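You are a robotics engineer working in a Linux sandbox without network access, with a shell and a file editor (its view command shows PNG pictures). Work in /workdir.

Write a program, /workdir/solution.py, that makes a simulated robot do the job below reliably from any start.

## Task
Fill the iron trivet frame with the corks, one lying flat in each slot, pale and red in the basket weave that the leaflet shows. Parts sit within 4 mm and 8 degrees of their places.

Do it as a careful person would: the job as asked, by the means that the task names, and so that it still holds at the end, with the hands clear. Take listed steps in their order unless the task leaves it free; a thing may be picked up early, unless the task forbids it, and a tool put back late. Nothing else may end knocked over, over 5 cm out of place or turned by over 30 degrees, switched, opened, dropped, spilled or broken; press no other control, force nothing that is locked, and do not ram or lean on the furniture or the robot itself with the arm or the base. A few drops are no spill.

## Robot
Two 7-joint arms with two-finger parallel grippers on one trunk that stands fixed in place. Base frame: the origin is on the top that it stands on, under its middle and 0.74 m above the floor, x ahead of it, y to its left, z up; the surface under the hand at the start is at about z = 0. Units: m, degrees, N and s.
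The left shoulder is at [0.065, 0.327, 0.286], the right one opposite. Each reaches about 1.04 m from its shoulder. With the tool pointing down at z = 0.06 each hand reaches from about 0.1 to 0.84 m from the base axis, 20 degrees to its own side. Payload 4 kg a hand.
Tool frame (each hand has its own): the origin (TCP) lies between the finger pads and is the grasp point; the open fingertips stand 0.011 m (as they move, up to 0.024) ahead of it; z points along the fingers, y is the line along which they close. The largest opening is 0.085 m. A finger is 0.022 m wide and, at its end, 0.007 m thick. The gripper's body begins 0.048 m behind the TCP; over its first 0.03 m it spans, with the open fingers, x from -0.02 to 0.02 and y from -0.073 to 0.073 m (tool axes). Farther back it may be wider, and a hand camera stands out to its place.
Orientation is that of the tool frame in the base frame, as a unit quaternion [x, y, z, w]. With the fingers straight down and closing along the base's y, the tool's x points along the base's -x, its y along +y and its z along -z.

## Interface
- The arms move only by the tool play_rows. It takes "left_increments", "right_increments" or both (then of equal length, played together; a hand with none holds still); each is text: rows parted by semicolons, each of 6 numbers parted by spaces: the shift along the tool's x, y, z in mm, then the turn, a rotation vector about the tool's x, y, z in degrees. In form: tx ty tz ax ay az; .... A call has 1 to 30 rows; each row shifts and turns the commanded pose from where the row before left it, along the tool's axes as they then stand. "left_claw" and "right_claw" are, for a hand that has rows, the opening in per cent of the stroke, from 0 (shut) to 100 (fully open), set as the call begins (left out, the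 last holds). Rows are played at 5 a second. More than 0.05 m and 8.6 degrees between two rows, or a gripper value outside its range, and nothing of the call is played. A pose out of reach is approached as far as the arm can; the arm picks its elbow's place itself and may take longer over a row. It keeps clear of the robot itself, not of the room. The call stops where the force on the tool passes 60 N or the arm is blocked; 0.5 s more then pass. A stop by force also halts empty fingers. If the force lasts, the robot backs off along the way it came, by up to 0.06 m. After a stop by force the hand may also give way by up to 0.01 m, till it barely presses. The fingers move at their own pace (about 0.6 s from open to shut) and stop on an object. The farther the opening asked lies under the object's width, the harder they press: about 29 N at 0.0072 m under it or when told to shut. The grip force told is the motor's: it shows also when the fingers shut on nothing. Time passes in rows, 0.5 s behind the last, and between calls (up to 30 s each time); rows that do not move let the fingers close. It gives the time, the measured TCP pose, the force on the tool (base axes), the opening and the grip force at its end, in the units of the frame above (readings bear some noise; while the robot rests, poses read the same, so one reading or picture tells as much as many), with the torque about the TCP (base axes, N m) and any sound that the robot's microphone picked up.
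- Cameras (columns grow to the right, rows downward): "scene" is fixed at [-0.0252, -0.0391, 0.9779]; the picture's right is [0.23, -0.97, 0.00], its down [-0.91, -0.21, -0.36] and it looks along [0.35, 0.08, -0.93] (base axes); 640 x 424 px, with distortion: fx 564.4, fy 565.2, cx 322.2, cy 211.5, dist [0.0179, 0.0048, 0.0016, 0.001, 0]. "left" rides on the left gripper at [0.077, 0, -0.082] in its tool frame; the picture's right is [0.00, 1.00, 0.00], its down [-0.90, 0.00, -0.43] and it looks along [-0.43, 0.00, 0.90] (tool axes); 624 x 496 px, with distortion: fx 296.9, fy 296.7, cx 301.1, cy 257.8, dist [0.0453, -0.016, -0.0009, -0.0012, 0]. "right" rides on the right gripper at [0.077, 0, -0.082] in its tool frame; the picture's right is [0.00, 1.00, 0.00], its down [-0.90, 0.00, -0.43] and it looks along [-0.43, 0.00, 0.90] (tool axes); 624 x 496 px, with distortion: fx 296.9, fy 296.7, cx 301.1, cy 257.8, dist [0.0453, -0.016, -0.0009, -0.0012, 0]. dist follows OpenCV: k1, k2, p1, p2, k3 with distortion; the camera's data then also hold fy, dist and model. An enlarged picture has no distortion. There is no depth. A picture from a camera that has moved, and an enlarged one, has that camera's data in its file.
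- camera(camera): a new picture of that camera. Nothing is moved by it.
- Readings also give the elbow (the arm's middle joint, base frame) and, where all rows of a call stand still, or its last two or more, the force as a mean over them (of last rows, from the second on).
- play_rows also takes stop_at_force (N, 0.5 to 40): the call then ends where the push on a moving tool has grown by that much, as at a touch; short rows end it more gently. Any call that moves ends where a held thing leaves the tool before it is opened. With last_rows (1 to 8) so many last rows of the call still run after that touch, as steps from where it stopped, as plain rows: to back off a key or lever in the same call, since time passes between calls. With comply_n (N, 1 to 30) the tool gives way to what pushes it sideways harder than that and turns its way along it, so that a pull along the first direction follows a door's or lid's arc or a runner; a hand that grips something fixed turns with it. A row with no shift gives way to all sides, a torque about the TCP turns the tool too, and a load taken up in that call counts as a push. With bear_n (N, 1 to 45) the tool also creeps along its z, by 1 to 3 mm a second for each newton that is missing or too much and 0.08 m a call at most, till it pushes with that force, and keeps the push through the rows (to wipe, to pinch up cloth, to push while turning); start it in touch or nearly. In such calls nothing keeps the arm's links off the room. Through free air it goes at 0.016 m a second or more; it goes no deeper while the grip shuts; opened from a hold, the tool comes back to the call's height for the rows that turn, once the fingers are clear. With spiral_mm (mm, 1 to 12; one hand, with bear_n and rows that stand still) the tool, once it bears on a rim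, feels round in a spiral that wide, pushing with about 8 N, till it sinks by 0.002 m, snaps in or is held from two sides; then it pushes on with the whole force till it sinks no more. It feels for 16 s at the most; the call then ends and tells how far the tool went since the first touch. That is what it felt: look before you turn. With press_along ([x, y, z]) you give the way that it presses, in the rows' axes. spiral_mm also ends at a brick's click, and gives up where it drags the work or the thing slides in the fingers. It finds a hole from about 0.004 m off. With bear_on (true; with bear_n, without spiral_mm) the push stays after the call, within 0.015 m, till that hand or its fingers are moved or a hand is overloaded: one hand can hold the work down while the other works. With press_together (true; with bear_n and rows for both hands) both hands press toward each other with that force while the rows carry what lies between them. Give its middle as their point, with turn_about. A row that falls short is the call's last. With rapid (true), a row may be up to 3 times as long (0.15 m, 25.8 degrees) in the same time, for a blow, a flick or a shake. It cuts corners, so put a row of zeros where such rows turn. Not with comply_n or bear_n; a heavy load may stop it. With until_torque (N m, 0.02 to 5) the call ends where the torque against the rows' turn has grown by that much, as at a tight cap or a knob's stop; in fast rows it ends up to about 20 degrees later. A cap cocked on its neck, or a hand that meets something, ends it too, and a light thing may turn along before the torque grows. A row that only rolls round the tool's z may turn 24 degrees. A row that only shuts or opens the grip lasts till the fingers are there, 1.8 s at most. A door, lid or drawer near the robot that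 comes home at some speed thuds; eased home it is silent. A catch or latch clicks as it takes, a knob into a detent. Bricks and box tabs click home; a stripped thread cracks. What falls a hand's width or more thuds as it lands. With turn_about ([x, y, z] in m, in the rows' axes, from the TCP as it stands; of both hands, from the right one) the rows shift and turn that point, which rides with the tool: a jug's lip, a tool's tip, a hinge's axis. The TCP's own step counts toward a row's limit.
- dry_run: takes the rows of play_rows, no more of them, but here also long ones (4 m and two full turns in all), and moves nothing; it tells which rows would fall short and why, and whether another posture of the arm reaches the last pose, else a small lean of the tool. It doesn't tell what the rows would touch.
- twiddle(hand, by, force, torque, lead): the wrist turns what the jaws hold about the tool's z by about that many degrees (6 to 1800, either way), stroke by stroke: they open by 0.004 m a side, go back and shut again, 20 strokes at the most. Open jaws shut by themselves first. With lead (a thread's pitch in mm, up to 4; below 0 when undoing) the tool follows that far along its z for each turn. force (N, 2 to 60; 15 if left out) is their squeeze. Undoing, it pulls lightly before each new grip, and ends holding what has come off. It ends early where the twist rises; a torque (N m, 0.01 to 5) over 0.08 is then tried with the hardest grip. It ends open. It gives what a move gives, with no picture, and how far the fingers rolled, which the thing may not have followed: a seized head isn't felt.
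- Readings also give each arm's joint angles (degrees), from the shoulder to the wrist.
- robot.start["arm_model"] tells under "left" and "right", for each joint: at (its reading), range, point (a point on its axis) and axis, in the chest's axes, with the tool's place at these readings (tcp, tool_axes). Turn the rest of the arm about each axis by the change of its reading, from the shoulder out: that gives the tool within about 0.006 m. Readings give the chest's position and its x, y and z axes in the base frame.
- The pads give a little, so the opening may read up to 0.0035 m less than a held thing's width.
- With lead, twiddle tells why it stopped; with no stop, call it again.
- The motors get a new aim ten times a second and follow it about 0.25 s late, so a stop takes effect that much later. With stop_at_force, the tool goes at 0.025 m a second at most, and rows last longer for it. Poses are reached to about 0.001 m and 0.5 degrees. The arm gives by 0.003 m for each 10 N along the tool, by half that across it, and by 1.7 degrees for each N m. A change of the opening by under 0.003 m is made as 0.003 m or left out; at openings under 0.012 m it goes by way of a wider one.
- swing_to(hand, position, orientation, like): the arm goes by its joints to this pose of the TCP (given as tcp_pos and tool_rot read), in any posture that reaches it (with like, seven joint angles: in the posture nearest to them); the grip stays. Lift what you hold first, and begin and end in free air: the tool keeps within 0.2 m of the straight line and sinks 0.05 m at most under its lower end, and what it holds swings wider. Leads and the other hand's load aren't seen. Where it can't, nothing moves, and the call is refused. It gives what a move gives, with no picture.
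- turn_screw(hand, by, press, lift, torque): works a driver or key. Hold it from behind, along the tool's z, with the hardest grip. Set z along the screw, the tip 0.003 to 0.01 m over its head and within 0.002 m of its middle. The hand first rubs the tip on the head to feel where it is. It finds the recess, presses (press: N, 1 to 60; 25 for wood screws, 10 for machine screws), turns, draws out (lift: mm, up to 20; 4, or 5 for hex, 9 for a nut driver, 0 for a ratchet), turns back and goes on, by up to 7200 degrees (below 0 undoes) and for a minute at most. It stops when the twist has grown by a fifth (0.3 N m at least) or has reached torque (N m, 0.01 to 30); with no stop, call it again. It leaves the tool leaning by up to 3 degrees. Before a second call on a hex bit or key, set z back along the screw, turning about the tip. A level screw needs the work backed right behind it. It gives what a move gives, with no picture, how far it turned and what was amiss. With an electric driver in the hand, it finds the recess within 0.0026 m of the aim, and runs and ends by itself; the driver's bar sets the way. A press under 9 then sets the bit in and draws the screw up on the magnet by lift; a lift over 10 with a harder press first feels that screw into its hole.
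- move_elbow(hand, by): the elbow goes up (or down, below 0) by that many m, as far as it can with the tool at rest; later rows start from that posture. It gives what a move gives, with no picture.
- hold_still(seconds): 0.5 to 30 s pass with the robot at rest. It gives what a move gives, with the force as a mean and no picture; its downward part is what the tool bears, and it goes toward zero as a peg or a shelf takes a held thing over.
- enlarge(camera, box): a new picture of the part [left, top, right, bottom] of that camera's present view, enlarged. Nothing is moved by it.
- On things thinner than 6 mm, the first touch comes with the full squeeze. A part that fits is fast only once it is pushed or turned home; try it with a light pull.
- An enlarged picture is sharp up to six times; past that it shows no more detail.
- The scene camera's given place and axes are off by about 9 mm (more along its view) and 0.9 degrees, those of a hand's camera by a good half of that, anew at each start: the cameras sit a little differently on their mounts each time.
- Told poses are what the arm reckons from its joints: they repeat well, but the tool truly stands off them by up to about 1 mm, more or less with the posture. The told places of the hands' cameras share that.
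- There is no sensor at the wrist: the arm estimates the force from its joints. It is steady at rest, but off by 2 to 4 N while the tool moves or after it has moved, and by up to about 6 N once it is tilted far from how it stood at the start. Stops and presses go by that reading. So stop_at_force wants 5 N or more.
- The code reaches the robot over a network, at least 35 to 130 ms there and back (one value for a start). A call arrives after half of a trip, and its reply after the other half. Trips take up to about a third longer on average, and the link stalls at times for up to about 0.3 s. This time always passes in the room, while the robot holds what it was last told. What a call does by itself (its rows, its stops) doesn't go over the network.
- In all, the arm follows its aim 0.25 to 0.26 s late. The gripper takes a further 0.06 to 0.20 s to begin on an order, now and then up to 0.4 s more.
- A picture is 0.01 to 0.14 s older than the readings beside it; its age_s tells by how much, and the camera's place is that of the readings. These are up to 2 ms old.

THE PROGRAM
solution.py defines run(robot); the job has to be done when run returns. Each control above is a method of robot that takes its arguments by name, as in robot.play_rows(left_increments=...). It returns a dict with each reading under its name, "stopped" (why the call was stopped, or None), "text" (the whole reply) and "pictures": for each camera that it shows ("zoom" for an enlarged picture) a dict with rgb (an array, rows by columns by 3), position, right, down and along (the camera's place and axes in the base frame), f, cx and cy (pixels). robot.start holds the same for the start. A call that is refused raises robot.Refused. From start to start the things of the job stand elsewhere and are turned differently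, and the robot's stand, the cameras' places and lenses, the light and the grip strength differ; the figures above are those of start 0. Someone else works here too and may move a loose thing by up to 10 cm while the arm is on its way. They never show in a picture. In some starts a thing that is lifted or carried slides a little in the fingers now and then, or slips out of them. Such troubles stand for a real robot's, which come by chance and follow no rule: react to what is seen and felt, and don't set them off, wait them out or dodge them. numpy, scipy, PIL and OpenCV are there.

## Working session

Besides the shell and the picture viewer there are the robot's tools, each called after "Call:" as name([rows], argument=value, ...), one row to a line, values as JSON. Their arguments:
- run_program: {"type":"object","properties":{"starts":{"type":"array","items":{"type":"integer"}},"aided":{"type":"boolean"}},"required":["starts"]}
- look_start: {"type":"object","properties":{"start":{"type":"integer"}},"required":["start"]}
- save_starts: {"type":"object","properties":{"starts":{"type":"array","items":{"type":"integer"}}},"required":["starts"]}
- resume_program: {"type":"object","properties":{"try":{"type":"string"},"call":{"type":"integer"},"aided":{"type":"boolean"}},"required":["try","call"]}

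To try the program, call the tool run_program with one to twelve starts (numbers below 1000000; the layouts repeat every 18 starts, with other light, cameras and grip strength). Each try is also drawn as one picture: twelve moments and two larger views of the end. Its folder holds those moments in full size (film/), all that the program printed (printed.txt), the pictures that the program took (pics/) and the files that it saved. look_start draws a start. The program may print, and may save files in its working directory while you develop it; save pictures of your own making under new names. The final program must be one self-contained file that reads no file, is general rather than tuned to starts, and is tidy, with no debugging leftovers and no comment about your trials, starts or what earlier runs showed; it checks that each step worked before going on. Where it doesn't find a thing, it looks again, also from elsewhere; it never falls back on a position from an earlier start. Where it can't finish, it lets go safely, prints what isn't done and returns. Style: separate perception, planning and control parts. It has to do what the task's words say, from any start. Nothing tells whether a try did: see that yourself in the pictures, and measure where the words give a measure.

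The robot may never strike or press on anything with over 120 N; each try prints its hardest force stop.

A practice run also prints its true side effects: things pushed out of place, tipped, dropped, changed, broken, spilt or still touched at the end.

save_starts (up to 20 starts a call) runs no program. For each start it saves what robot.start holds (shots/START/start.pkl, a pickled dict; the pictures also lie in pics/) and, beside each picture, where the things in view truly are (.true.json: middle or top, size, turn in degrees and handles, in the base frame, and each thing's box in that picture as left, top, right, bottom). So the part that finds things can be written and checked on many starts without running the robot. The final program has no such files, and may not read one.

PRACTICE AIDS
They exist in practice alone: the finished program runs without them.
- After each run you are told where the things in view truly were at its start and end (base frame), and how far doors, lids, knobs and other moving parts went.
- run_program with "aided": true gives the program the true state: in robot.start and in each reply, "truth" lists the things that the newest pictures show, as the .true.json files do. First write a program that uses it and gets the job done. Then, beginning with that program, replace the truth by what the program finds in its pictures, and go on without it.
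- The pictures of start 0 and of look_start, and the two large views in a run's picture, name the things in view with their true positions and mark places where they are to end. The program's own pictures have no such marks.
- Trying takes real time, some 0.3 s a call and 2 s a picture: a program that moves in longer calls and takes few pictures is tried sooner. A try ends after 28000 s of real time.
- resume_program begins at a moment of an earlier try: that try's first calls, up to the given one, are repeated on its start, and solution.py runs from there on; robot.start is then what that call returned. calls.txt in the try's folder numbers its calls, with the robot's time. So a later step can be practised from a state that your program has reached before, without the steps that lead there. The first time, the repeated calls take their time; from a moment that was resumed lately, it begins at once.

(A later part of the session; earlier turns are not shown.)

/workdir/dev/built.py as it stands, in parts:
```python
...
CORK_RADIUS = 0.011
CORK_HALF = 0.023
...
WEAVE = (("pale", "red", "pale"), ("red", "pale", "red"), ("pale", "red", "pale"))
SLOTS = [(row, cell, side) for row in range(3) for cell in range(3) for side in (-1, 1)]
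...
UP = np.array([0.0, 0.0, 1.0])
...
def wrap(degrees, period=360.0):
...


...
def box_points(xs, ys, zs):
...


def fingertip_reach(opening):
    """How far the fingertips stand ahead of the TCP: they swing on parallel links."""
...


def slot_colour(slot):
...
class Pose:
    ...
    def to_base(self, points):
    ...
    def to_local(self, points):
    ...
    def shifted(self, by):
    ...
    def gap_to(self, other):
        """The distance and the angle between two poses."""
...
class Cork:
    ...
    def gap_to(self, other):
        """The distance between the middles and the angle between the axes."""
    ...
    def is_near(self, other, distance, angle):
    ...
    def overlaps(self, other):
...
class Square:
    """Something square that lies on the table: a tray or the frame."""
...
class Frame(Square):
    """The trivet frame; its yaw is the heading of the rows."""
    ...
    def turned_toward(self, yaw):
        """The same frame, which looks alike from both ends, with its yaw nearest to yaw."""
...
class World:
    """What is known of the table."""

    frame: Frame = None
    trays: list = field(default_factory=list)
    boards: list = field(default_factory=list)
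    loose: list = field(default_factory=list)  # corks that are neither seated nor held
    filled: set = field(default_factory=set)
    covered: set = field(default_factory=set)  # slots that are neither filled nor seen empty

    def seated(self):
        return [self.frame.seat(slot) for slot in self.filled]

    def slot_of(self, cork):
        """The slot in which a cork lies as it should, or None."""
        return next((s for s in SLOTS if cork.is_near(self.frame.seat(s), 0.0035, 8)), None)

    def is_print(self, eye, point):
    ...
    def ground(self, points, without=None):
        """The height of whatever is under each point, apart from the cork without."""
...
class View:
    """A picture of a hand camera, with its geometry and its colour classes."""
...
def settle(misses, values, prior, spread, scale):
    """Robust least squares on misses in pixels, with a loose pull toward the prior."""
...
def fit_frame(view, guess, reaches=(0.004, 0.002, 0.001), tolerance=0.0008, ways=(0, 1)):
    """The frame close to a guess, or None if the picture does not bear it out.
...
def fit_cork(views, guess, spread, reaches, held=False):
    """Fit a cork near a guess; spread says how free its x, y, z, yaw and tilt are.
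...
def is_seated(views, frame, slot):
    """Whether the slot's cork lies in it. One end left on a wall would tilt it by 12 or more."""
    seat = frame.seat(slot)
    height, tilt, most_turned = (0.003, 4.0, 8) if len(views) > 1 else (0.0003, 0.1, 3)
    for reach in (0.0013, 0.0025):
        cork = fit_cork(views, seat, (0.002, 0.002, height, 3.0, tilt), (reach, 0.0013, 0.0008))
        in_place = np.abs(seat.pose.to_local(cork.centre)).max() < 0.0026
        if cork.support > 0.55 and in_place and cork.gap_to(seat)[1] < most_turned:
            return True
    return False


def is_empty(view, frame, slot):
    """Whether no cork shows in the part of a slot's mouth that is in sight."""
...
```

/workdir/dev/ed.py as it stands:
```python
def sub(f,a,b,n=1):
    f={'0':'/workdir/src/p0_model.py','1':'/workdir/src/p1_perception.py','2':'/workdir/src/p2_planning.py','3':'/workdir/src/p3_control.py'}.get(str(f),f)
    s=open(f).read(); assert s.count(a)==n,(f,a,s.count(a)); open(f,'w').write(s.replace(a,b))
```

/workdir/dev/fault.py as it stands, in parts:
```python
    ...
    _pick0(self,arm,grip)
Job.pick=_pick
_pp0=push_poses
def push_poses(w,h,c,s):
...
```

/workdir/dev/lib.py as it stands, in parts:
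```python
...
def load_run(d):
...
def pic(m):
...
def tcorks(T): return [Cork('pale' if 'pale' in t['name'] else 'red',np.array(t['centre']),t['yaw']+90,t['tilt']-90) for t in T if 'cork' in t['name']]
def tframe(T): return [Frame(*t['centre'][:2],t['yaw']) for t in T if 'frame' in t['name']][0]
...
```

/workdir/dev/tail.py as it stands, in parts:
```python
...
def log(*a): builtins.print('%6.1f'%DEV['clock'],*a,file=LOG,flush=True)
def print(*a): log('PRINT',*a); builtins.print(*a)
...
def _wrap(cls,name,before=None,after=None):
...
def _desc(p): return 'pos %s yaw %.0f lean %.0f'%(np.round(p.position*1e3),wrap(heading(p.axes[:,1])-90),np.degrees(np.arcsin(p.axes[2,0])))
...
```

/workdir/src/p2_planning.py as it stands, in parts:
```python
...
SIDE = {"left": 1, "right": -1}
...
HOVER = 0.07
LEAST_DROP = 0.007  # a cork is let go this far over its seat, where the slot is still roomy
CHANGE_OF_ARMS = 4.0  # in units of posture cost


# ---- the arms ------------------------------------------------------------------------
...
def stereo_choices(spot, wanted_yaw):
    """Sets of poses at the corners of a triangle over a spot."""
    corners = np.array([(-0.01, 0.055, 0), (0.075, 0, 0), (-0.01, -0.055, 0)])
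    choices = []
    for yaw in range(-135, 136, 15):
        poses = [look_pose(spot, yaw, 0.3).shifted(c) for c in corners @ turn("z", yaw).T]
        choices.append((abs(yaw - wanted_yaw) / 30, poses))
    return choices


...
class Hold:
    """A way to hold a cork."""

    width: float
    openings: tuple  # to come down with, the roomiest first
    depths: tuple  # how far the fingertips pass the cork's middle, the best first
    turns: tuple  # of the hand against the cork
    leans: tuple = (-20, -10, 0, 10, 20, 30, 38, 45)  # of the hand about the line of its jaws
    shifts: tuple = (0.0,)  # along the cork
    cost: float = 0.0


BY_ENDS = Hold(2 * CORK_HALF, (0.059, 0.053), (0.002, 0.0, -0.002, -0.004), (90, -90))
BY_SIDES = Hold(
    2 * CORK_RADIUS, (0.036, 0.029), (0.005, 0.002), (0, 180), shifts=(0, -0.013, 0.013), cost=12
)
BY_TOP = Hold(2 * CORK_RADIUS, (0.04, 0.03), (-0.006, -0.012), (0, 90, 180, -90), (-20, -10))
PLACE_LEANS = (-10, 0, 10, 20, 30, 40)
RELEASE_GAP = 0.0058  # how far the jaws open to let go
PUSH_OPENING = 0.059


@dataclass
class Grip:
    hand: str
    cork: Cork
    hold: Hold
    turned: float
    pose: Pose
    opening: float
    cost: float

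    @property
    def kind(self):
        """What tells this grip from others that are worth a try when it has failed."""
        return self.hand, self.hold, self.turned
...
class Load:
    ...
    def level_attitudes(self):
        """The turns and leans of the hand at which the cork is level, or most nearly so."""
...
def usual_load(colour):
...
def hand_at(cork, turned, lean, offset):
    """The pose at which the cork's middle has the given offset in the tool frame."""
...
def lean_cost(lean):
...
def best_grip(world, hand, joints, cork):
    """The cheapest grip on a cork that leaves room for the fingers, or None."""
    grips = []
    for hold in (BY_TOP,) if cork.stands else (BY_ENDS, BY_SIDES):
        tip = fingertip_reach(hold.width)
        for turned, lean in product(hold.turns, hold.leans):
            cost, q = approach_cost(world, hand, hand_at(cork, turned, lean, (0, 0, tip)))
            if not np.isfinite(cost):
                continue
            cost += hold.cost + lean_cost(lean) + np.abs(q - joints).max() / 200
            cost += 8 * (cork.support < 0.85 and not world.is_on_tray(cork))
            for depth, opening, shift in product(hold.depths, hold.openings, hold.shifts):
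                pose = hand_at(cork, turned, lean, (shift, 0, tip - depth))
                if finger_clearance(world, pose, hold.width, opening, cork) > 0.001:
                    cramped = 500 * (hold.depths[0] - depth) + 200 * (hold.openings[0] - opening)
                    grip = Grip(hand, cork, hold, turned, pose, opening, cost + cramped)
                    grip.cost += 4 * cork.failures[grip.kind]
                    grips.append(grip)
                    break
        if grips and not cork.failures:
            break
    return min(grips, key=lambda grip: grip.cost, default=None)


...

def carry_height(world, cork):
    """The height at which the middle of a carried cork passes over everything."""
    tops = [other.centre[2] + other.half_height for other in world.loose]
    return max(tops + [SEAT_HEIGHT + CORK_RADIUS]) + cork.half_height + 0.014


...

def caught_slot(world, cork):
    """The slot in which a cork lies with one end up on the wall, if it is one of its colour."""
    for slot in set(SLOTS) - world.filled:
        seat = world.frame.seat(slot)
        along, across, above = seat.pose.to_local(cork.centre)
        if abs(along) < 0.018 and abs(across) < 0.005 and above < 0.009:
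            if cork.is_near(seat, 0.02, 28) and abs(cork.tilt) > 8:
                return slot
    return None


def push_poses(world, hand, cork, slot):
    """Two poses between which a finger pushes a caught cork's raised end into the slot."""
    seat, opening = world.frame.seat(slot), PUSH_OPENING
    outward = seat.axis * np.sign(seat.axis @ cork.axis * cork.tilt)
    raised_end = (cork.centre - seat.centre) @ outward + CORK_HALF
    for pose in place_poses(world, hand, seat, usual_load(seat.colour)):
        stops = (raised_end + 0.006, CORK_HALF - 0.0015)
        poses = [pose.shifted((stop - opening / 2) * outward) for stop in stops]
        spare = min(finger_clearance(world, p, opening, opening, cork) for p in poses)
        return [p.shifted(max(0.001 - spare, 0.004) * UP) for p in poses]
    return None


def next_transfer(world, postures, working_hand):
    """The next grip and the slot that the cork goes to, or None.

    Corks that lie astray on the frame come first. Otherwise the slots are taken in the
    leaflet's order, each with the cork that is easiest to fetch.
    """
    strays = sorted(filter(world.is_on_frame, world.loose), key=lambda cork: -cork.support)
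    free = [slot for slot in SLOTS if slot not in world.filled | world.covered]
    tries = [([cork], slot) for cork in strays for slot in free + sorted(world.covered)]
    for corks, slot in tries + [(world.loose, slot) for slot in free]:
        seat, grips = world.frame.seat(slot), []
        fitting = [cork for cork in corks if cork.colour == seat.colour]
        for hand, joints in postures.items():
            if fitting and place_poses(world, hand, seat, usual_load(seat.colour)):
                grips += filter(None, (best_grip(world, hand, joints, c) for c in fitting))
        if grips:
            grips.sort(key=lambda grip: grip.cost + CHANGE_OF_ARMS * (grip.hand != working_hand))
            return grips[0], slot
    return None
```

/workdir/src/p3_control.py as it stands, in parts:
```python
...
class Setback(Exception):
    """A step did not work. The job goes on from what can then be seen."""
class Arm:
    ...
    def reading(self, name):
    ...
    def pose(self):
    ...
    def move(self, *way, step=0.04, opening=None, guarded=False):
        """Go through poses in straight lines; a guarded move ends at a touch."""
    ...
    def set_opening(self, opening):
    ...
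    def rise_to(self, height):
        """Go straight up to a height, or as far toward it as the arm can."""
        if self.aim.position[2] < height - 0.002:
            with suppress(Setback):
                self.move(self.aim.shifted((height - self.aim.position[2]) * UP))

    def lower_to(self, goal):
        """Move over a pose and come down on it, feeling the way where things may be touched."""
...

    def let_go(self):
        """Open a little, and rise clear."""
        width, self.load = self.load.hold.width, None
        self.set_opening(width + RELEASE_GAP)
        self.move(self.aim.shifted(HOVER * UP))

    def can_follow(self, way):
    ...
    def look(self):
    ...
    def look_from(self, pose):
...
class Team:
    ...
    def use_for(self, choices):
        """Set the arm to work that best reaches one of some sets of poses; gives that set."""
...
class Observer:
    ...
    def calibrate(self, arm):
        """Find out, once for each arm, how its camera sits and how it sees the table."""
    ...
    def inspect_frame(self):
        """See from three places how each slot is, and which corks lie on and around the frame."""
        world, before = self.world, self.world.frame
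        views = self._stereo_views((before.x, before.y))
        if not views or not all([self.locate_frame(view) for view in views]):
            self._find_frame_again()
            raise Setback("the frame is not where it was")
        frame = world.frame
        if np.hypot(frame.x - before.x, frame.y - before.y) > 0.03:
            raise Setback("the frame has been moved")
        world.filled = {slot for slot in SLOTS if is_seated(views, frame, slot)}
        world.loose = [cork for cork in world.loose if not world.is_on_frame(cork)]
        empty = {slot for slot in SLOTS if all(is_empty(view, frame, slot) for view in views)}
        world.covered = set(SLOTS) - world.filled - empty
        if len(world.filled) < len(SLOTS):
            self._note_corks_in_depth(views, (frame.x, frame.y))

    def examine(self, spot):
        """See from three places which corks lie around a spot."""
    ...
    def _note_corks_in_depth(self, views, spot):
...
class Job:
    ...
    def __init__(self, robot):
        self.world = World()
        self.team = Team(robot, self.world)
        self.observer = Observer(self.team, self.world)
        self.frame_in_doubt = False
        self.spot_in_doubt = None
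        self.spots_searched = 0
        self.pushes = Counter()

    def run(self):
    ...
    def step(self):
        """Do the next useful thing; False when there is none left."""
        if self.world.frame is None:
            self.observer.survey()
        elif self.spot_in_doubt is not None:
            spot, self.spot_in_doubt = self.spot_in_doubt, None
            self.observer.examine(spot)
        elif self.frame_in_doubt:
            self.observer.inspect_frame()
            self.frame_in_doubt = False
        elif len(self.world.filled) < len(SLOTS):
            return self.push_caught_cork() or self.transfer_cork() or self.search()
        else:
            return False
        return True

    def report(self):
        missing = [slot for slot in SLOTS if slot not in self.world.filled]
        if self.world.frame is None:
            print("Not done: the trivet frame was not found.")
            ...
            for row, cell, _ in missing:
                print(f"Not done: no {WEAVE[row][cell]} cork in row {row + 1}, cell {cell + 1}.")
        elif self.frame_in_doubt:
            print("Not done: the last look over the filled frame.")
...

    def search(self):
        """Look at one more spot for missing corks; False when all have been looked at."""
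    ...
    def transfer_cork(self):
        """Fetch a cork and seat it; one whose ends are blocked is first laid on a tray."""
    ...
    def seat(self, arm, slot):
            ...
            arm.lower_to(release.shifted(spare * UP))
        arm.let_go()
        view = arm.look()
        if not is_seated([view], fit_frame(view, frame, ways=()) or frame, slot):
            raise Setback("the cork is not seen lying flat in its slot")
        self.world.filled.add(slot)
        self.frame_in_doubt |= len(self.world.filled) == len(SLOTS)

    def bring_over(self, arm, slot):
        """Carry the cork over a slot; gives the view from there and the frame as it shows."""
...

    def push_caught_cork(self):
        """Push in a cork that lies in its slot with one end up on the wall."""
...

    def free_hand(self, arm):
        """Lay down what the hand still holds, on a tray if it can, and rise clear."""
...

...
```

```bash
cd /workdir; python3 dev/sum.py 016 170 40 | grep -v -E "injected" | sed 's/ STATE frame \[[^]]*\]/ ST/; s/Counter//' | awk '/^==/{p=($2~/210|215|213|209/)} p' | cut -c1-170 | head -90
```

```text
== 016_start209
 109.4 FAULT slip_over [425.1  -7.2  76. ]
 249.2 FAULT slip_over [391.4  94.5  76. ]
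 260.9 MOVED pale cork [0.389, 0.092, 0.025] 170.0 104
 266.6 ST filled 5 covered set() loose ({'pale': 7, 'red': 6}) [('pale', ([389.,  92.,  26.]), 87, -13, 1.0), ('red', ([345., 242.,  2
 297.7 ST filled 6 covered set() loose ({'pale': 6, 'red': 6}) [('red', ([345., 242.,  21.]), -3, 9, 0.99)]
 413.4 STOP clock: 413.4 left_tcp_pos: [0.3533, 0.0758, 0.0594] left_tool_rot: [0.741, -0.672, 0.006, -0.003] left_contact_force: [-0.9, -1.3, 1.2] left_wrist_torque: [0.
 413.4 PRINT Setback: the left arm stopped: stopped in row 4 (left hand): the force on the tool changed by as much as was asked; the commanded pose now lies on the row's 
 419.9 FAULT along -0.004122639206070275
 431.4 MOVED wine-dyed cork [0.34, 0.26, 0.016] 93.0 90
 487.5 STOP clock: 487.5 left_tcp_pos: [0.3537, 0.0779, 0.0594] left_tool_rot: [0.678, 0.735, 0.001, 0.004] left_contact_force: [0.6, -0.2, 1.9] left_wrist_torque: [-0.04
 487.5 PRINT Setback: the left arm stopped: stopped in row 4 (left hand): the force on the tool changed by as much as was asked; the commanded pose now lies on the row's 
 493.7 FAULT along -0.003955030366365029
 514.0 MOVED wine-dyed cork [0.336, 0.254, 0.016] 94.0 90
 558.2 STOP clock: 558.2 left_tcp_pos: [0.3535, 0.0775, 0.0595] left_tool_rot: [0.735, -0.678, 0.003, -0.003] left_contact_force: [0.3, -1.2, 1.1] left_wrist_torque: [0.0
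 558.2 PRINT Setback: the left arm stopped: stopped in row 4 (left hand): the force on the tool changed by as much as was asked; the commanded pose now lies on the row's 
 635.8 FAULT slip_over [353.3  78.7  76. ]
 679.0 ST filled 10 covered {(0, 2, 1)} loose ({'pale': 5, 'red': 3}) [('pale', ([390.,  93.,  26.]), 90, -12, 1.0)]
 679.0 PUSH (0, 2, 1) [390.1  92.7  25.6] -12 ['pos [392.  93.  51.] yaw -176 lean 0', 'pos [391. 103.  51.] yaw -176 lean 0']
 694.9 PUSH (0, 2, 1) [390.1  92.2  25.8] -13 ['pos [392.  93.  51.] yaw -176 lean 0', 'pos [391. 102.  51.] yaw -176 lean 0']
 745.1 FAULT slip_over [350.9 108.2  75.7]
 755.0 MOVED wine-dyed cork [0.356, 0.105, 0.028] -145.0 113
 760.3 ST filled 11 covered set() loose ({'pale': 4, 'red': 3}) [('red', ([357., 105.,  28.]), 8, 22, 0.96)]
 788.5 ST filled 11 covered {(1, 2, 1)} loose ({'pale': 4, 'red': 3}) [('red', ([356., 105.,  28.]), 9, 22, 0.94)]
 788.5 PUSH (1, 2, 1) [356.4 105.3  28.3] 22 ['pos [356. 105.  51.] yaw -86 lean 0', 'pos [343. 104.  51.] yaw -86 lean 0']
 801.2 PUSH (1, 2, 1) [356.2 105.6  28.8] 22 ['pos [356. 105.  51.] yaw -86 lean 0', 'pos [343. 104.  51.] yaw -86 lean 0']
 882.8 FAULT across -0.01016348066322946
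1011.0 PRINT TRUTH worst mm/deg [2. 1.] n 15 clock 1011.0
== 016_start210
  81.8 FAULT slip_over [296. -52.  76.]
 433.5 FAULT slip_over [180.7  15.5  76. ]
 451.9 MOVED wine-dyed cork [0.183, 0.015, 0.025] -142.0 103
 457.3 ST filled 15 covered set() loose ({'pale': 2, 'red': 1}) [('red', ([182.,  15.,  25.]), 176, -15, 0.92)]
 566.9 PRINT TRUTH worst mm/deg [ 4.8 55.1] n 15 clock 566.9
== 016_start213
 121.4 FAULT along -0.0032069585381363963
 125.9 MOVED pale cork [0.305, 0.063, 0.025] -43.0 76
 135.4 FAULT frame [-14.7  48.4] 0.7120564515401497
 202.1 PRINT Setback: the frame is not where it was.
 242.5 ST filled 3 covered {(0, 0, 1)} loose ({'pale': 9, 'red': 6}) [('pale', ([305.,  63.,  25.]), 97, 13, 1.0)]
 242.5 PUSH (0, 0, 1) [305.   62.9  25.3] 13 ['pos [305.  62.  51.] yaw -173 lean 0', 'pos [306.  52.  51.] yaw -173 lean 0']
 256.7 PUSH (0, 0, 1) [304.5  62.4  25.7] 13 ['pos [305.  62.  51.] yaw -174 lean 0', 'pos [306.  52.  51.] yaw -174 lean 0']
 338.4 FAULT cork 0.019081941128401343
 406.4 FAULT across -0.012793454924945435
 615.5 FAULT slip_way [227.6 193.8  74.6]
 623.9 MOVED pale cork [0.216, 0.157, 0.025] -101.0 76
 629.7 ST filled 16 covered set() loose ({'pale': 2}) [('pale', ([215., 157.,  25.]), 98, 11, 0.97)]
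 647.2 ST filled 16 covered {(2, 2, -1)} loose ({'pale': 2}) [('pale', ([215., 157.,  26.]), 97, 14, 0.99)]
 647.2 PUSH (2, 2, -1) [215.3 157.2  25.5] 14 ['pos [219. 157.  53.] yaw 7 lean 10', 'pos [221. 147.  53.] yaw 7 lean 10']
 660.8 PUSH (2, 2, -1) [215.4 157.4  25.8] 14 ['pos [220. 157.  53.] yaw 6 lean 10', 'pos [221. 147.  53.] yaw 6 lean 10']
 704.3 ST filled 16 covered {(2, 2, -1)} loose ({'pale': 2}) [('pale', ([215., 155.,  25.]), 98, 13, 0.94)]
 704.3 PUSH (2, 2, -1) [215.3 155.4  25.4] 13 ['pos [219. 155.  53.] yaw 6 lean 10', 'pos [220. 147.  53.] yaw 6 lean 10']
 719.7 PUSH (2, 2, -1) [215.7 155.7  25.7] 13 ['pos [220. 156.  53.] yaw 7 lean 10', 'pos [221. 147.  53.] yaw 7 lean 10']
 764.2 FAULT slip_way [209.2 261.8  71.9]
 774.7 MOVED pale cork [0.186, 0.197, 0.011] 87.0 90
 783.5 ST filled 17 covered set() loose ({'pale': 1}) [('pale', ([186., 197.,  11.]), -3, 1, 0.71)]
 830.2 ST filled 16 covered {(2, 2, -1)} loose ({'pale': 2}) [('pale', ([215., 155.,  26.]), 98, 12, 0.97), ('pale', ([186., 197.,  11
 830.2 PUSH (2, 2, -1) [215.3 155.3  26.1] 12 ['pos [220. 155.  53.] yaw 6 lean 10', 'pos [220. 147.  53.] yaw 6 lean 10']
 845.5 PUSH (2, 2, -1) [215.5 155.8  26.2] 12 ['pos [220. 156.  53.] yaw 6 lean 10', 'pos [221. 147.  53.] yaw 6 lean 10']
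 863.9 ST filled 17 covered set() loose ({'pale': 1}) [('pale', ([187., 195.,  15.]), 0, -3, 0.7)]
 885.5 ST filled 17 covered set() loose ({'pale': 1}) [('pale', ([187., 195.,  15.]), 0, -3, 0.7)]
 897.0 ST filled 17 covered set() loose ({'pale': 1}) [('pale', ([187., 195.,  15.]), 0, -3, 0.7)]
 908.4 ST filled 17 covered set() loose ({'pale': 1}) [('pale', ([186., 197.,  11.]), -4, 1, 0.66)]
 925.1 ST filled 17 covered set() loose ({'pale': 1}) [('pale', ([187., 197.,  12.]), -2, -1, 0.66)]
 968.9 ST filled 17 covered set() loose ({'pale': 1}) [('pale', ([186., 197.,  10.]), -3, 1, 0.81)]
 986.0 ST filled 17 covered set() loose ({'pale': 1}) [('pale', ([186., 197.,  10.]), -3, 1, 0.81)]
1006.0 ST filled 17 covered set() loose ({'pale': 1}) [('pale', ([186., 197.,  10.]), -3, 1, 0.81)]
1016.8 ST filled 17 covered set() loose ({'pale': 1}) [('pale', ([186., 197.,  10.]), -3, 1, 0.81)]
1058.9 ST filled 17 covered set() loose ({'pale': 1}) [('pale', ([186., 197.,  10.]), -3, 1, 0.81)]
1075.8 ST filled 17 covered set() loose ({'pale': 1}) [('pale', ([186., 197.,  10.]), -3, 1, 0.81)]
1136.4 ST filled 17 covered set() loose ({'pale': 1}) [('pale', ([186., 197.,  10.]), -3, 1, 0.81)]
1161.3 ST filled 17 covered set() loose ({'pale': 1}) [('pale', ([186., 197.,  10.]), -3, 1, 0.81)]
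1201.3 ST filled 17 covered set() loose ({'pale': 1}) [('pale', ([186., 197.,  10.]), -3, 1, 0.81)]
1239.9 PRINT TRUTH worst mm/deg [47.4 81.2] n 12 clock 1239.9
== 016_start215
  87.3 FAULT frame [-8.  17.2] 17.76418817797004
 181.8 FAULT across 0.008331116682594314
 222.1 FAULT slip_over [268.   44.7  76. ]
 233.1 MOVED wine-dyed cork [0.272, 0.045, 0.025] -152.0 104
 238.4 ST filled 6 covered set() loose ({'pale': 6, 'red': 6}) [('red', ([272.,  45.,  26.]), 170, -13, 0.93)]
 398.1 FAULT slip_over [211.8  71.1  75.7]
 589.7 PRINT TRUTH worst mm/deg [ 6.3 49.5] n 15 clock 589.7
```

```bash
cd /workdir/dev; cat > t37.py <<'E'
# dataset of inspections and after-release views with true labels
from lib import *
import re
def cases(d):
    M=load_run(d); L=open(d+'/log.txt').read().splitlines(); out=[]
    for n,l in enumerate(L):
        if 'INSPECT_FRAME' in l:
            idx=[]
            for k in L[n+1:]:
                if 'STATE' in k or 'Setback' in k: break
                if 'look_from<_stereo' in k: idx.append(int(k.split()[2]))
            if 'STATE' in k and len(idx)==3: out.append(('3',idx,None))
        if 'seat<g' in l or 'seat<_seat' in l or re.search(r'pic \d+ seat<',l): out.append(('1',[int(l.split()[2])],None))
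    res=[]
    for kind,idx,_ in out:
        ms=[M[i] for i in idx]; T=[c for m in ms if m['truth'] for c in tcorks(m['truth'])]
        if not T: continue
        ft=tframe(ms[0]['truth']).turned_toward(ms[0]['frame'][2]); lab={}
        slots=SLOTS
        if kind=='1':
            v=View(pic(ms[0]),0.05); p=v.tool.position+0.02*v.tool.axes[:,2]
            slots=[min(SLOTS,key=lambda s:np.linalg.norm((ft.seat(s).centre-p)[:2]))]
        for s in slots:
            seat=ft.seat(s); near=[c for c in T if c.colour==seat.colour and np.linalg.norm((c.centre-seat.centre)[:2])<0.012]
            if near:
                c=min(near,key=lambda c:c.centre[2]); lab[s]=(c.centre[2]<0.0215,np.r_[seat.pose.to_local(c.centre)*1e3,c.tilt])
        res.append((d,kind,idx,lab))
    return res
if __name__=='__main__':
    C=[c for d in sorted(glob.glob('/workdir/runs/01[0156]*')) for c in cases(d)]
    pickle.dump(C,open('seatcases.pkl','wb'))
    for k in '13': print(k,sum(c[1]==k for c in C),Counter(l[0] for c in C if c[1]==k for l in c[3].values()))
E
python3 t37.py
cat > t38.py <<'E'
from lib import *
from multiprocessing import Pool
C=pickle.load(open('seatcases.pkl','rb')); RUN={}
def views_of(c):
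    d,kind,idx,lab=c
    if d not in RUN: RUN[d]=load_run(d)
    M=RUN[d]; V=[View(pic(M[i]),M[i]['width'],M[i]['mount'],M[i]['tone']) for i in idx]
    f=tframe(M[idx[0]]['truth']).turned_toward(M[idx[0]]['frame'][2])
    for v in V: f=fit_frame(v,f,ways=()) or f
    return V,f
def one(c):
    V,f=views_of(c); out=[]
    for n,(s,(ok,t)) in enumerate(c[3].items()):
        if ok and c[1]=='3' and (n+c[2][0])%3: continue
        seat=f.seat(s); row=[]
        for sign in (0,1,-1):
            g=replace(seat,centre=seat.centre+sign*0.003*seat.axis+abs(sign)*0.0052*UP,tilt=13.0*sign)
            fits=[fit_cork(V,g,(0.002,0.002,0.0003,2.0,0.3),(r,0.0013,0.0008)) for r in (0.0013,0.0025)]
            k=max(fits,key=lambda k:k.support); row.append(np.r_[k.support,seat.pose.to_local(k.centre)*1e3,wrap(k.yaw-seat.yaw),k.tilt])
        out.append((c[0][-12:],c[1],c[2][0],s,ok,t,np.array(row),is_seated(V,f,s)))
    return out
if __name__=='__main__':
    with Pool(2) as p: R=[r for o in p.map(one,C,8) for r in o]
    pickle.dump(R,open('seatres.pkl','wb'))
    for k in '31':
        G=[r for r in R if r[1]==k and r[4]]; B=[r for r in R if r[1]==k and not r[4]]
        m=lambda r:r[6][0,0]-r[6][1:,0].max()
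        print(k,'good',len(G),'margin pct',np.percentile([m(r) for r in G],[0,1,2,5,10,50]),'old pass',np.mean([r[7] for r in G]))
        for r in B: print('  bad',r[0],r[2],slot_colour(r[3]),r[5].round(0),r[6][:,0],r[6][0,1:].round(1),r[7])
E
time python3 t38.py
```

```text
1 345 Counter({np.True_: 284, np.False_: 5})
3 100 Counter({np.True_: 862, np.False_: 33})
3 good 276 margin pct [-0.04  0.01  0.03  0.07  0.1   0.19] old pass 1.0
  bad /011_start16 58 pale [-6.  0. 12. 90.] [0.24 0.   0.22] [-1.5  0.3 -0.   0.2  0. ] False
  bad /011_start16 65 pale [-6.  0. 12. 90.] [0. 0. 0.] [ 0.6 -0.1 -0.   0.1  0. ] False
  bad /011_start16 128 red [ 2.  2.  5. 14.] [0.54 0.69 0.55] [ 0.1  0.3 -0.   0.4 -0. ] False
  bad s/011_start8 104 pale [ 3. -1.  5. 14.] [0.55 1.   0.59] [-0.7 -0.2  0.2 -1.3 -0. ] False
  bad 016_start208 20 pale [-3. -0.  5. 14.] [0.56 0.59 1.  ] [ 0.5  0.7  0.1 -0.7  0.1] False
  bad 016_start209 36 pale [-2.  2.  5. 14.] [0.73 0.54 0.7 ] [-1.   1.3  0.1 -3.6  0. ] True
  bad 016_start209 62 pale [-2.  2.  5. 13.] [0.59 0.48 0.91] [-0.5  0.6  0.1 -1.5  0. ] True
  bad 016_start209 72 pale [-2.  2.  5. 13.] [0.71 0.52 0.69] [-0.7  0.4  0.1 -1.   0. ] True
  bad 016_start209 82 pale [-1.  2.  5. 13.] [0.76 0.61 0.99] [-0.5  0.8  0.1 -2.3  0. ] True
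  bad 016_start209 89 pale [-2.  1.  5. 13.] [0.61 0.54 0.98] [-0.4  0.   0.2 -0.4  0. ] False
  bad 016_start209 101 red [-5.  0.  8. 23.] [0.4  0.   0.75] [-0.8  0.3  0.  -1.2 -0. ] False
  bad 016_start210 76 red [-3.  1.  5. 13.] [0.7  0.58 0.88] [-0.6 -0.8  0.2  0.1 -0. ] True
  bad 016_start210 87 red [-2.  2.  4. 13.] [0.56 0.   0.39] [ 0.7  0.2 -0.2 -3.  -0. ] True
  bad 016_start212 40 pale [ -4.  -0.   5. -14.] [0.63 0.47 1.  ] [-0.  -0.2  0.1 -2.5  0. ] True
  bad 016_start212 50 pale [ -4.  -0.   5. -14.] [0.78 0.63 0.99] [-2.2 -0.1  0.  -0.7 -0. ] False
  bad 016_start212 87 red [  3.   2.   5. -14.] [0.74 0.63 0.57] [1.6 1.  0.2 0.7 0. ] True
  bad 016_start212 99 red [  3.   2.   5. -14.] [0.69 0.69 0.53] [ 1.9  0.6  0.2 -1.  -0. ] True
  bad 016_start212 118 red [  3.   2.   5. -14.] [0.76 0.75 0.55] [1.6 1.  0.2 0.4 0. ] True
  bad 016_start213 35 pale [  3.   1.   5. -14.] [0.81 1.   0.57] [1.1 0.2 0.1 0.9 0. ] False
  bad 016_start213 96 pale [  3.  -0.   5. -14.] [0.52 0.99 0.54] [1.2 1.  0.2 0.6 0. ] False
  bad 016_start213 101 pale [  1.  -0.   5. -13.] [0.53 0.94 0.51] [1.7 0.9 0.2 0.8 0. ] False
  bad 016_start213 106 pale [  1.  -0.   5. -13.] [0.67 0.98 0.56] [-0.5  1.4  0.1  2.  -0. ] True
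  bad 016_start213 113 pale [  1.  -0.   5. -13.] [0.52 0.75 0.52] [-1.1  0.7  0.1 -0.6 -0. ] False
  bad 016_start213 118 pale [  1.  -0.   5. -13.] [0.61 0.97 0.53] [-0.7  1.1  0.1  1.8 -0. ] True
  bad 016_start214 73 red [ 4.  2.  5. 14.] [0.54 0.96 0.46] [ 0.4  0.2  0.   0.2 -0. ] True
  bad 016_start214 94 red [ 4.  2.  5. 14.] [0.64 0.95 0.47] [ 0.1 -0.4  0.1 -0.8  0. ] False
  bad 016_start214 94 red [  3.  -2.   5. -14.] [0.49 0.56 0.53] [-1.1  0.4 -0.  -0.4 -0. ] False
  bad 016_start214 99 red [  3.  -2.   5. -14.] [0.51 0.66 0.42] [ 0.8 -0.7  0.  -0.9 -0. ] True
  bad 016_start214 116 red [  3.  -1.   5. -14.] [0.62 0.71 0.45] [ 0.8 -0.5 -0.  -0.6 -0. ] True
  bad 016_start214 131 red [  3.  -1.   5. -14.] [0.48 0.61 0.51] [ 0.2  0.1 -0.   0.6 -0. ] True
  bad 016_start215 39 red [-3. -2.  5. 14.] [0.67 0.41 0.65] [ 0.2 -1.   0.1  0.8  0. ] True
  bad 016_start215 70 red [-3. -2.  5. 14.] [0.78 0.44 0.88] [-1.3  0.1  0.1 -1.4 -0. ] True
  bad 016_start215 89 red [-3. -2.  5. 14.] [0.67 0.   0.53] [ 0.3 -1.2 -0.1  0.6 -0. ] True
1 good 284 margin pct [-0.52 -0.15 -0.12  0.    0.13  0.33] old pass 1.0
  bad /011_start16 115 red [ 3.  1.  5. 14.] [0.71 1.   0.  ] [ 0.9 -1.1  0.  -2.3  0. ] True
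  bad s/011_start8 103 pale [ 3. -1.  5. 14.] [0.48 0.81 0.  ] [ 1.6 -0.  -0.   1.3 -0. ] False
  bad 016_start208 19 pale [-3. -0.  5. 14.] [0.56 0.   0.9 ] [-1.6  1.7 -0.  -2.8 -0. ] False
  bad 016_start212 35 pale [ -4.  -0.   5. -14.] [0.79 0.   1.  ] [-2.2 -1.8  0.   1.8 -0. ] True
  bad 016_start213 16 pale [  3.   1.   5. -14.] [0.77 1.   0.52] [ 0.8  1.6 -0.   2.9  0. ] True
real	0m42.859s
user	1m14.289s
sys	0m2.302s
```

```bash
cd /workdir/dev; cat > e4.py <<'E'
from ed import sub
sub(0,'''    filled: set = field(default_factory=set)
    covered: set = field(default_factory=set)  # slots that are neither filled nor seen empty
''','''    filled: set = field(default_factory=set)  # slots in which their cork is seen
    felt: set = field(default_factory=set)  # those of them in which it was felt to lie flat
    covered: set = field(default_factory=set)  # slots that are neither filled nor seen empty
    doubts: Counter = field(default_factory=Counter)  # failed checks of each slot, in a row
''')
sub(1,'''    """Whether the slot's cork lies in it. One end left on a wall would tilt it by 12 or more."""''','''    """Whether the slot's cork is seen in it. Only touch is sure to tell if an end is raised."""''')
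sub(2,'''BY_ENDS = Hold(2 * CORK_HALF, (0.059, 0.053), (0.002, 0.0, -0.002, -0.004), (90, -90))
BY_SIDES = Hold(
    2 * CORK_RADIUS, (0.036, 0.029), (0.005, 0.002), (0, 180), shifts=(0, -0.013, 0.013), cost=12
)
BY_TOP = Hold(2 * CORK_RADIUS, (0.04, 0.03), (-0.006, -0.012), (0, 90, 180, -90), (-20, -10))
''','''BY_ENDS = Hold(
    width=2 * CORK_HALF,
    openings=(0.059, 0.053),
    depths=(0.002, 0.0, -0.002, -0.004),
    turns=(90, -90),
    shifts=(0.0, -0.004, 0.004, -0.008, 0.008),
)
BY_SIDES = Hold(
    width=2 * CORK_RADIUS,
    openings=(0.036, 0.029),
    depths=(0.005, 0.002),
    turns=(0, 180),
    shifts=(0.0, -0.013, 0.013, -0.02, 0.02),
    cost=12.0,
)
BY_TOP = Hold(
    width=2 * CORK_RADIUS,
    openings=(0.04, 0.03),
    depths=(-0.006, -0.012),
    turns=(0, 90, 180, -90),
    leans=(-20, -10),
)
''')
sub(2,"    shifts: tuple = (0.0,)  # along the cork\n","    shifts: tuple = (0.0,)  # of the cork across the pads, the best first\n")
sub(2,"PUSH_OPENING = 0.059\n","FEELING_OPENING = 0.032  # the fingertips are then over both ends of a cork\nNUDGING_OPENINGS = np.arange(0.081, 0.038, -0.0035)\n")
sub(2,'''            for depth, opening, shift in product(hold.depths, hold.openings, hold.shifts):
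''','''            for shift, depth, opening in product(hold.shifts, hold.depths, hold.openings):
''')
sub(2,'''                    grip = Grip(hand, cork, hold, turned, pose, opening, cost + cramped)
''','''                    cramped += 400 * abs(shift)
                    grip = Grip(hand, cork, hold, turned, pose, opening, cost + cramped)
''')
sub(2,'''def carry_height(''','''def feeling_pose(axes, seat):
    """The pose at which the fingertips' lowest edge stops just short of a seated cork."""
    low_side = np.clip(-0.04 * axes[2, 0], -0.011, 0.011)
    edge = np.array([low_side, 0.0, fingertip_reach(FEELING_OPENING)])
    overhang = 0.011 * abs(axes[2, 0]) + low_side * axes[2, 0]
    return Pose(seat.centre + (CORK_RADIUS + 0.002 + overhang) * UP - axes @ edge, axes)


def carry_height(''')
s=open('/workdir/src/p2_planning.py').read()
a=s.index('def caught_slot'); b=s.index('def next_transfer')
s=s[:a]+'''def caught_slot(world, cork):
    """The slot in which a cork lies with one end up on the wall, if it is one of its colour."""
    for slot in set(SLOTS) - world.filled:
        seat = world.frame.seat(slot)
        along, across, above = seat.pose.to_local(cork.centre)
        if abs(along) < 0.014 and abs(across) < 0.005 and above < 0.01:
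            if cork.is_near(seat, 0.02, 28):
                return slot
    return None


def doubtful_slots(world):
    """Slots that have yet to be felt, leaving out those where a stray cork is in the way."""
    caught = {cork: caught_slot(world, cork) for cork in filter(world.is_on_frame, world.loose)}
    strays = [cork for cork, slot in caught.items() if slot is None]
    slots = (world.filled - world.felt) | world.covered | set(filter(None, caught.values()))
    return [
        slot
        for slot in sorted(slots, key=lambda slot: (world.doubts[slot], slot))
        if world.doubts[slot] < MOST_DOUBTS
        and all(cork.gap_to(world.frame.seat(slot))[0] > 0.065 for cork in strays)
    ]


def feeling_choices(seat):
    """Poses over a seat from which its cork can be felt."""
    attitudes = usual_load(seat.colour).level_attitudes()
    choices = []
    for turned, lean in attitudes:
        pose = feeling_pose(hand_at(seat, turned, lean, np.zeros(3)).axes, seat)
        choices.append((3 * lean_cost(lean), [pose.shifted(HOVER * UP), pose]))
    return choices


'''+s[b:]
open('/workdir/src/p2_planning.py','w').write(s)
sub(2,'''    attitudes = usual_load(seat.colour).level_attitudes()
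    choices = []
    for turned, lean in attitudes:
''','''    choices = []
    for turned, lean in product(BY_ENDS.turns, PLACE_LEANS):
''')
sub(2,"CHANGE_OF_ARMS = 4.0  # in units of posture cost\n","CHANGE_OF_ARMS = 4.0  # in units of posture cost\nMOST_DOUBTS = 2  # after so many failed checks of a slot, its cork is taken out again\n")

sub(3,'''    def let_go(self):
        """Open a little, and rise clear."""
        width, self.load = self.load.hold.width, None
        self.set_opening(width + RELEASE_GAP)
        self.move(self.aim.shifted(HOVER * UP))
''','''    def comes_down_to(self, goal, opening):
        """Whether the empty fingers, at an opening, get down to a pose without a touch."""
        self.move(goal.shifted(max(0.016, self.aim.position[2] - goal.position[2]) * UP))
        self.set_opening(opening)
        with suppress(Setback):
            self.lower_to(goal)
            return self.pose.position[2] < goal.position[2] + 0.0025
        return False

    def let_go(self):
        width, self.load = self.load.hold.width, None
        self.set_opening(width + RELEASE_GAP)
''')
sub(3,'''        world.filled = {slot for slot in SLOTS if is_seated(views, frame, slot)}
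''','''        trusted = [slot for slot in SLOTS if world.doubts[slot] < MOST_DOUBTS]
        world.filled = {slot for slot in trusted if is_seated(views, frame, slot)}
''')
sub(3,'''            self._note_corks_in_depth(views, (frame.x, frame.y))
''','''            self._note_corks_in_depth(views, (frame.x, frame.y))
        world.felt &= world.filled
''')
sub(3,"        self.pushes = Counter()\n","")
sub(3,'''        elif len(self.world.filled) < len(SLOTS):
            return self.push_caught_cork() or self.transfer_cork() or self.search()
''','''        elif len(self.world.felt) < len(SLOTS):
            return self.check_doubtful_slot() or self.transfer_cork() or self.search()
''')
sub(3,"if slot not in self.world.filled]","if slot not in self.world.felt]")
sub(3,'''                print(f"Not done: no {WEAVE[row][cell]} cork in row {row + 1}, cell {cell + 1}.")
''','''                where = f"row {row + 1}, cell {cell + 1}"
                print(f"Not done: a {WEAVE[row][cell]} cork lying flat in {where}.")
''')
s=open('/workdir/src/p3_control.py').read()
a=s.index('''        arm.let_go()
        view = arm.look()'''); b=s.index('    def bring_over')
s=s[:a]+'''        arm.let_go()
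        self.world.doubts[slot] = 0
        self.settle(arm, frame, slot)

'''+s[b:]
a=s.index('    def push_caught_cork'); b=s.index('    def free_hand')
s=s[:a]+'''    def settle(self, arm, frame, slot):
        """Feel that a cork lies flat and see that it is in place.

        One that has an end up on the wall is nudged in: the jaws close slowly over the
        slot, so low that only a raised end is in their way.
        """
        world, pose = self.world, feeling_pose(arm.aim.axes, frame.seat(slot))
        world.doubts[slot] += 1
        nudges = 0
        while not arm.comes_down_to(pose, FEELING_OPENING):
            if nudges == 2 or not arm.comes_down_to(pose, NUDGING_OPENINGS[0]):
                raise Setback("the cork does not lie flat in its slot")
            for opening in NUDGING_OPENINGS[1:]:
                arm.set_opening(opening)
            arm.set_opening(2 * CORK_HALF)
            nudges += 1
        arm.move(pose.shifted(HOVER * UP), opening=BY_ENDS.openings[0])
        view = arm.look()
        if not is_seated([view], fit_frame(view, frame, ways=()) or frame, slot):
            raise Setback("the cork is not seen in its slot")
        world.note_seated(slot)
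        self.frame_in_doubt |= len(world.felt) == len(SLOTS)

    def check_doubtful_slot(self):
        """Go to a slot whose cork has not been felt to lie flat; False if there is none."""
        world = self.world
        for slot in doubtful_slots(world):
            poses = self.team.use_for(feeling_choices(world.frame.seat(slot)))
            if not poses:
                continue
            arm = self.team.working
            self.observer.calibrate(arm)
            view = arm.look_from(poses[0])
            frame = fit_frame(view, world.frame, ways=())
            if frame is None:
                world.doubts[slot] += 1
                raise Setback("the frame is not where it was")
            if is_empty(view, frame, slot):
                world.filled.discard(slot)
                world.covered.discard(slot)
                world.loose = [cork for cork in world.loose if caught_slot(world, cork) != slot]
            else:
                self.settle(arm, frame, slot)
            return True
        return False

'''+s[b:]
open('/workdir/src/p3_control.py','w').write(s)
sub(3,'''            with suppress(Setback):
                arm.let_go()
        arm.rise_to(0.13)
''','''            with suppress(Setback):
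                arm.let_go()
        arm.rise_to(0.14)
''')
sub(0,'''    def slot_of(self, cork):''','''    def note_seated(self, slot):
        self.filled.add(slot)
        self.felt.add(slot)
        self.covered.discard(slot)
        self.doubts[slot] = 0
        self.loose = [cork for cork in self.loose if not cork.overlaps(self.frame.seat(slot))]

    def slot_of(self, cork):''')
sub('/workdir/dev/fault.py',open('/workdir/dev/fault.py').read().split('Job.pick=_pick\n')[1],'')
E
python3 e4.py; cat >> tail.py <<'E'
_wrap(Arm,'comes_down_to',None,lambda s,r,g,o: log('  feel' if r else '  PUSH touch',o,_desc(g),'dz %.1f'%((s.pose.position[2]-g.position[2])*1e3),s.reading('contact_force')))
_wrap(Job,'settle',lambda s,a,f,slot: log(' settle',slot))
E
cat > t39.py <<'E'
# how often does a cork dropped near the frame or a tray have no grip
from lib import *
rng=np.random.default_rng(1); res=Counter()
J={'left':np.array([45,20,0,90,0,70,0.]),'right':np.array([45,20,0,90,0,70,0.])}
w=World(frame=Frame(.3,0.03,5),trays=[Square(.28,.285,10),Square(.29,-.23,-5)],filled=set(SLOTS[:14]))
t0=time.time(); n=0
while n<250:
    c=Cork('pale',np.array([rng.uniform(.17,.43),rng.uniform(-.2,.25),0.011]),rng.uniform(0,180),support=1.)
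    P=c.pose.to_base(box_points(np.linspace(-.023,.023,5),(-.0105,0,.0105),[0])); g=w.ground(P)
    if np.ptp(g)>0 or g.max()>0.006: continue
    c.centre[2]+=g[0]; w.loose=[c]; n+=1
    G=[k for k in (best_grip(w,h,J[h],c) for h in SIDE) if k]
    k='none' if not G else 'ends' if any(k.hold is BY_ENDS for k in G) else 'sides'; res[k]+=1
    if k=='none': print(c.centre,c.yaw)
print(res,time.time()-t0)
E
python3 t39.py
```

```text
Counter({'ends': 239, 'sides': 11}) 22.126431941986084
```

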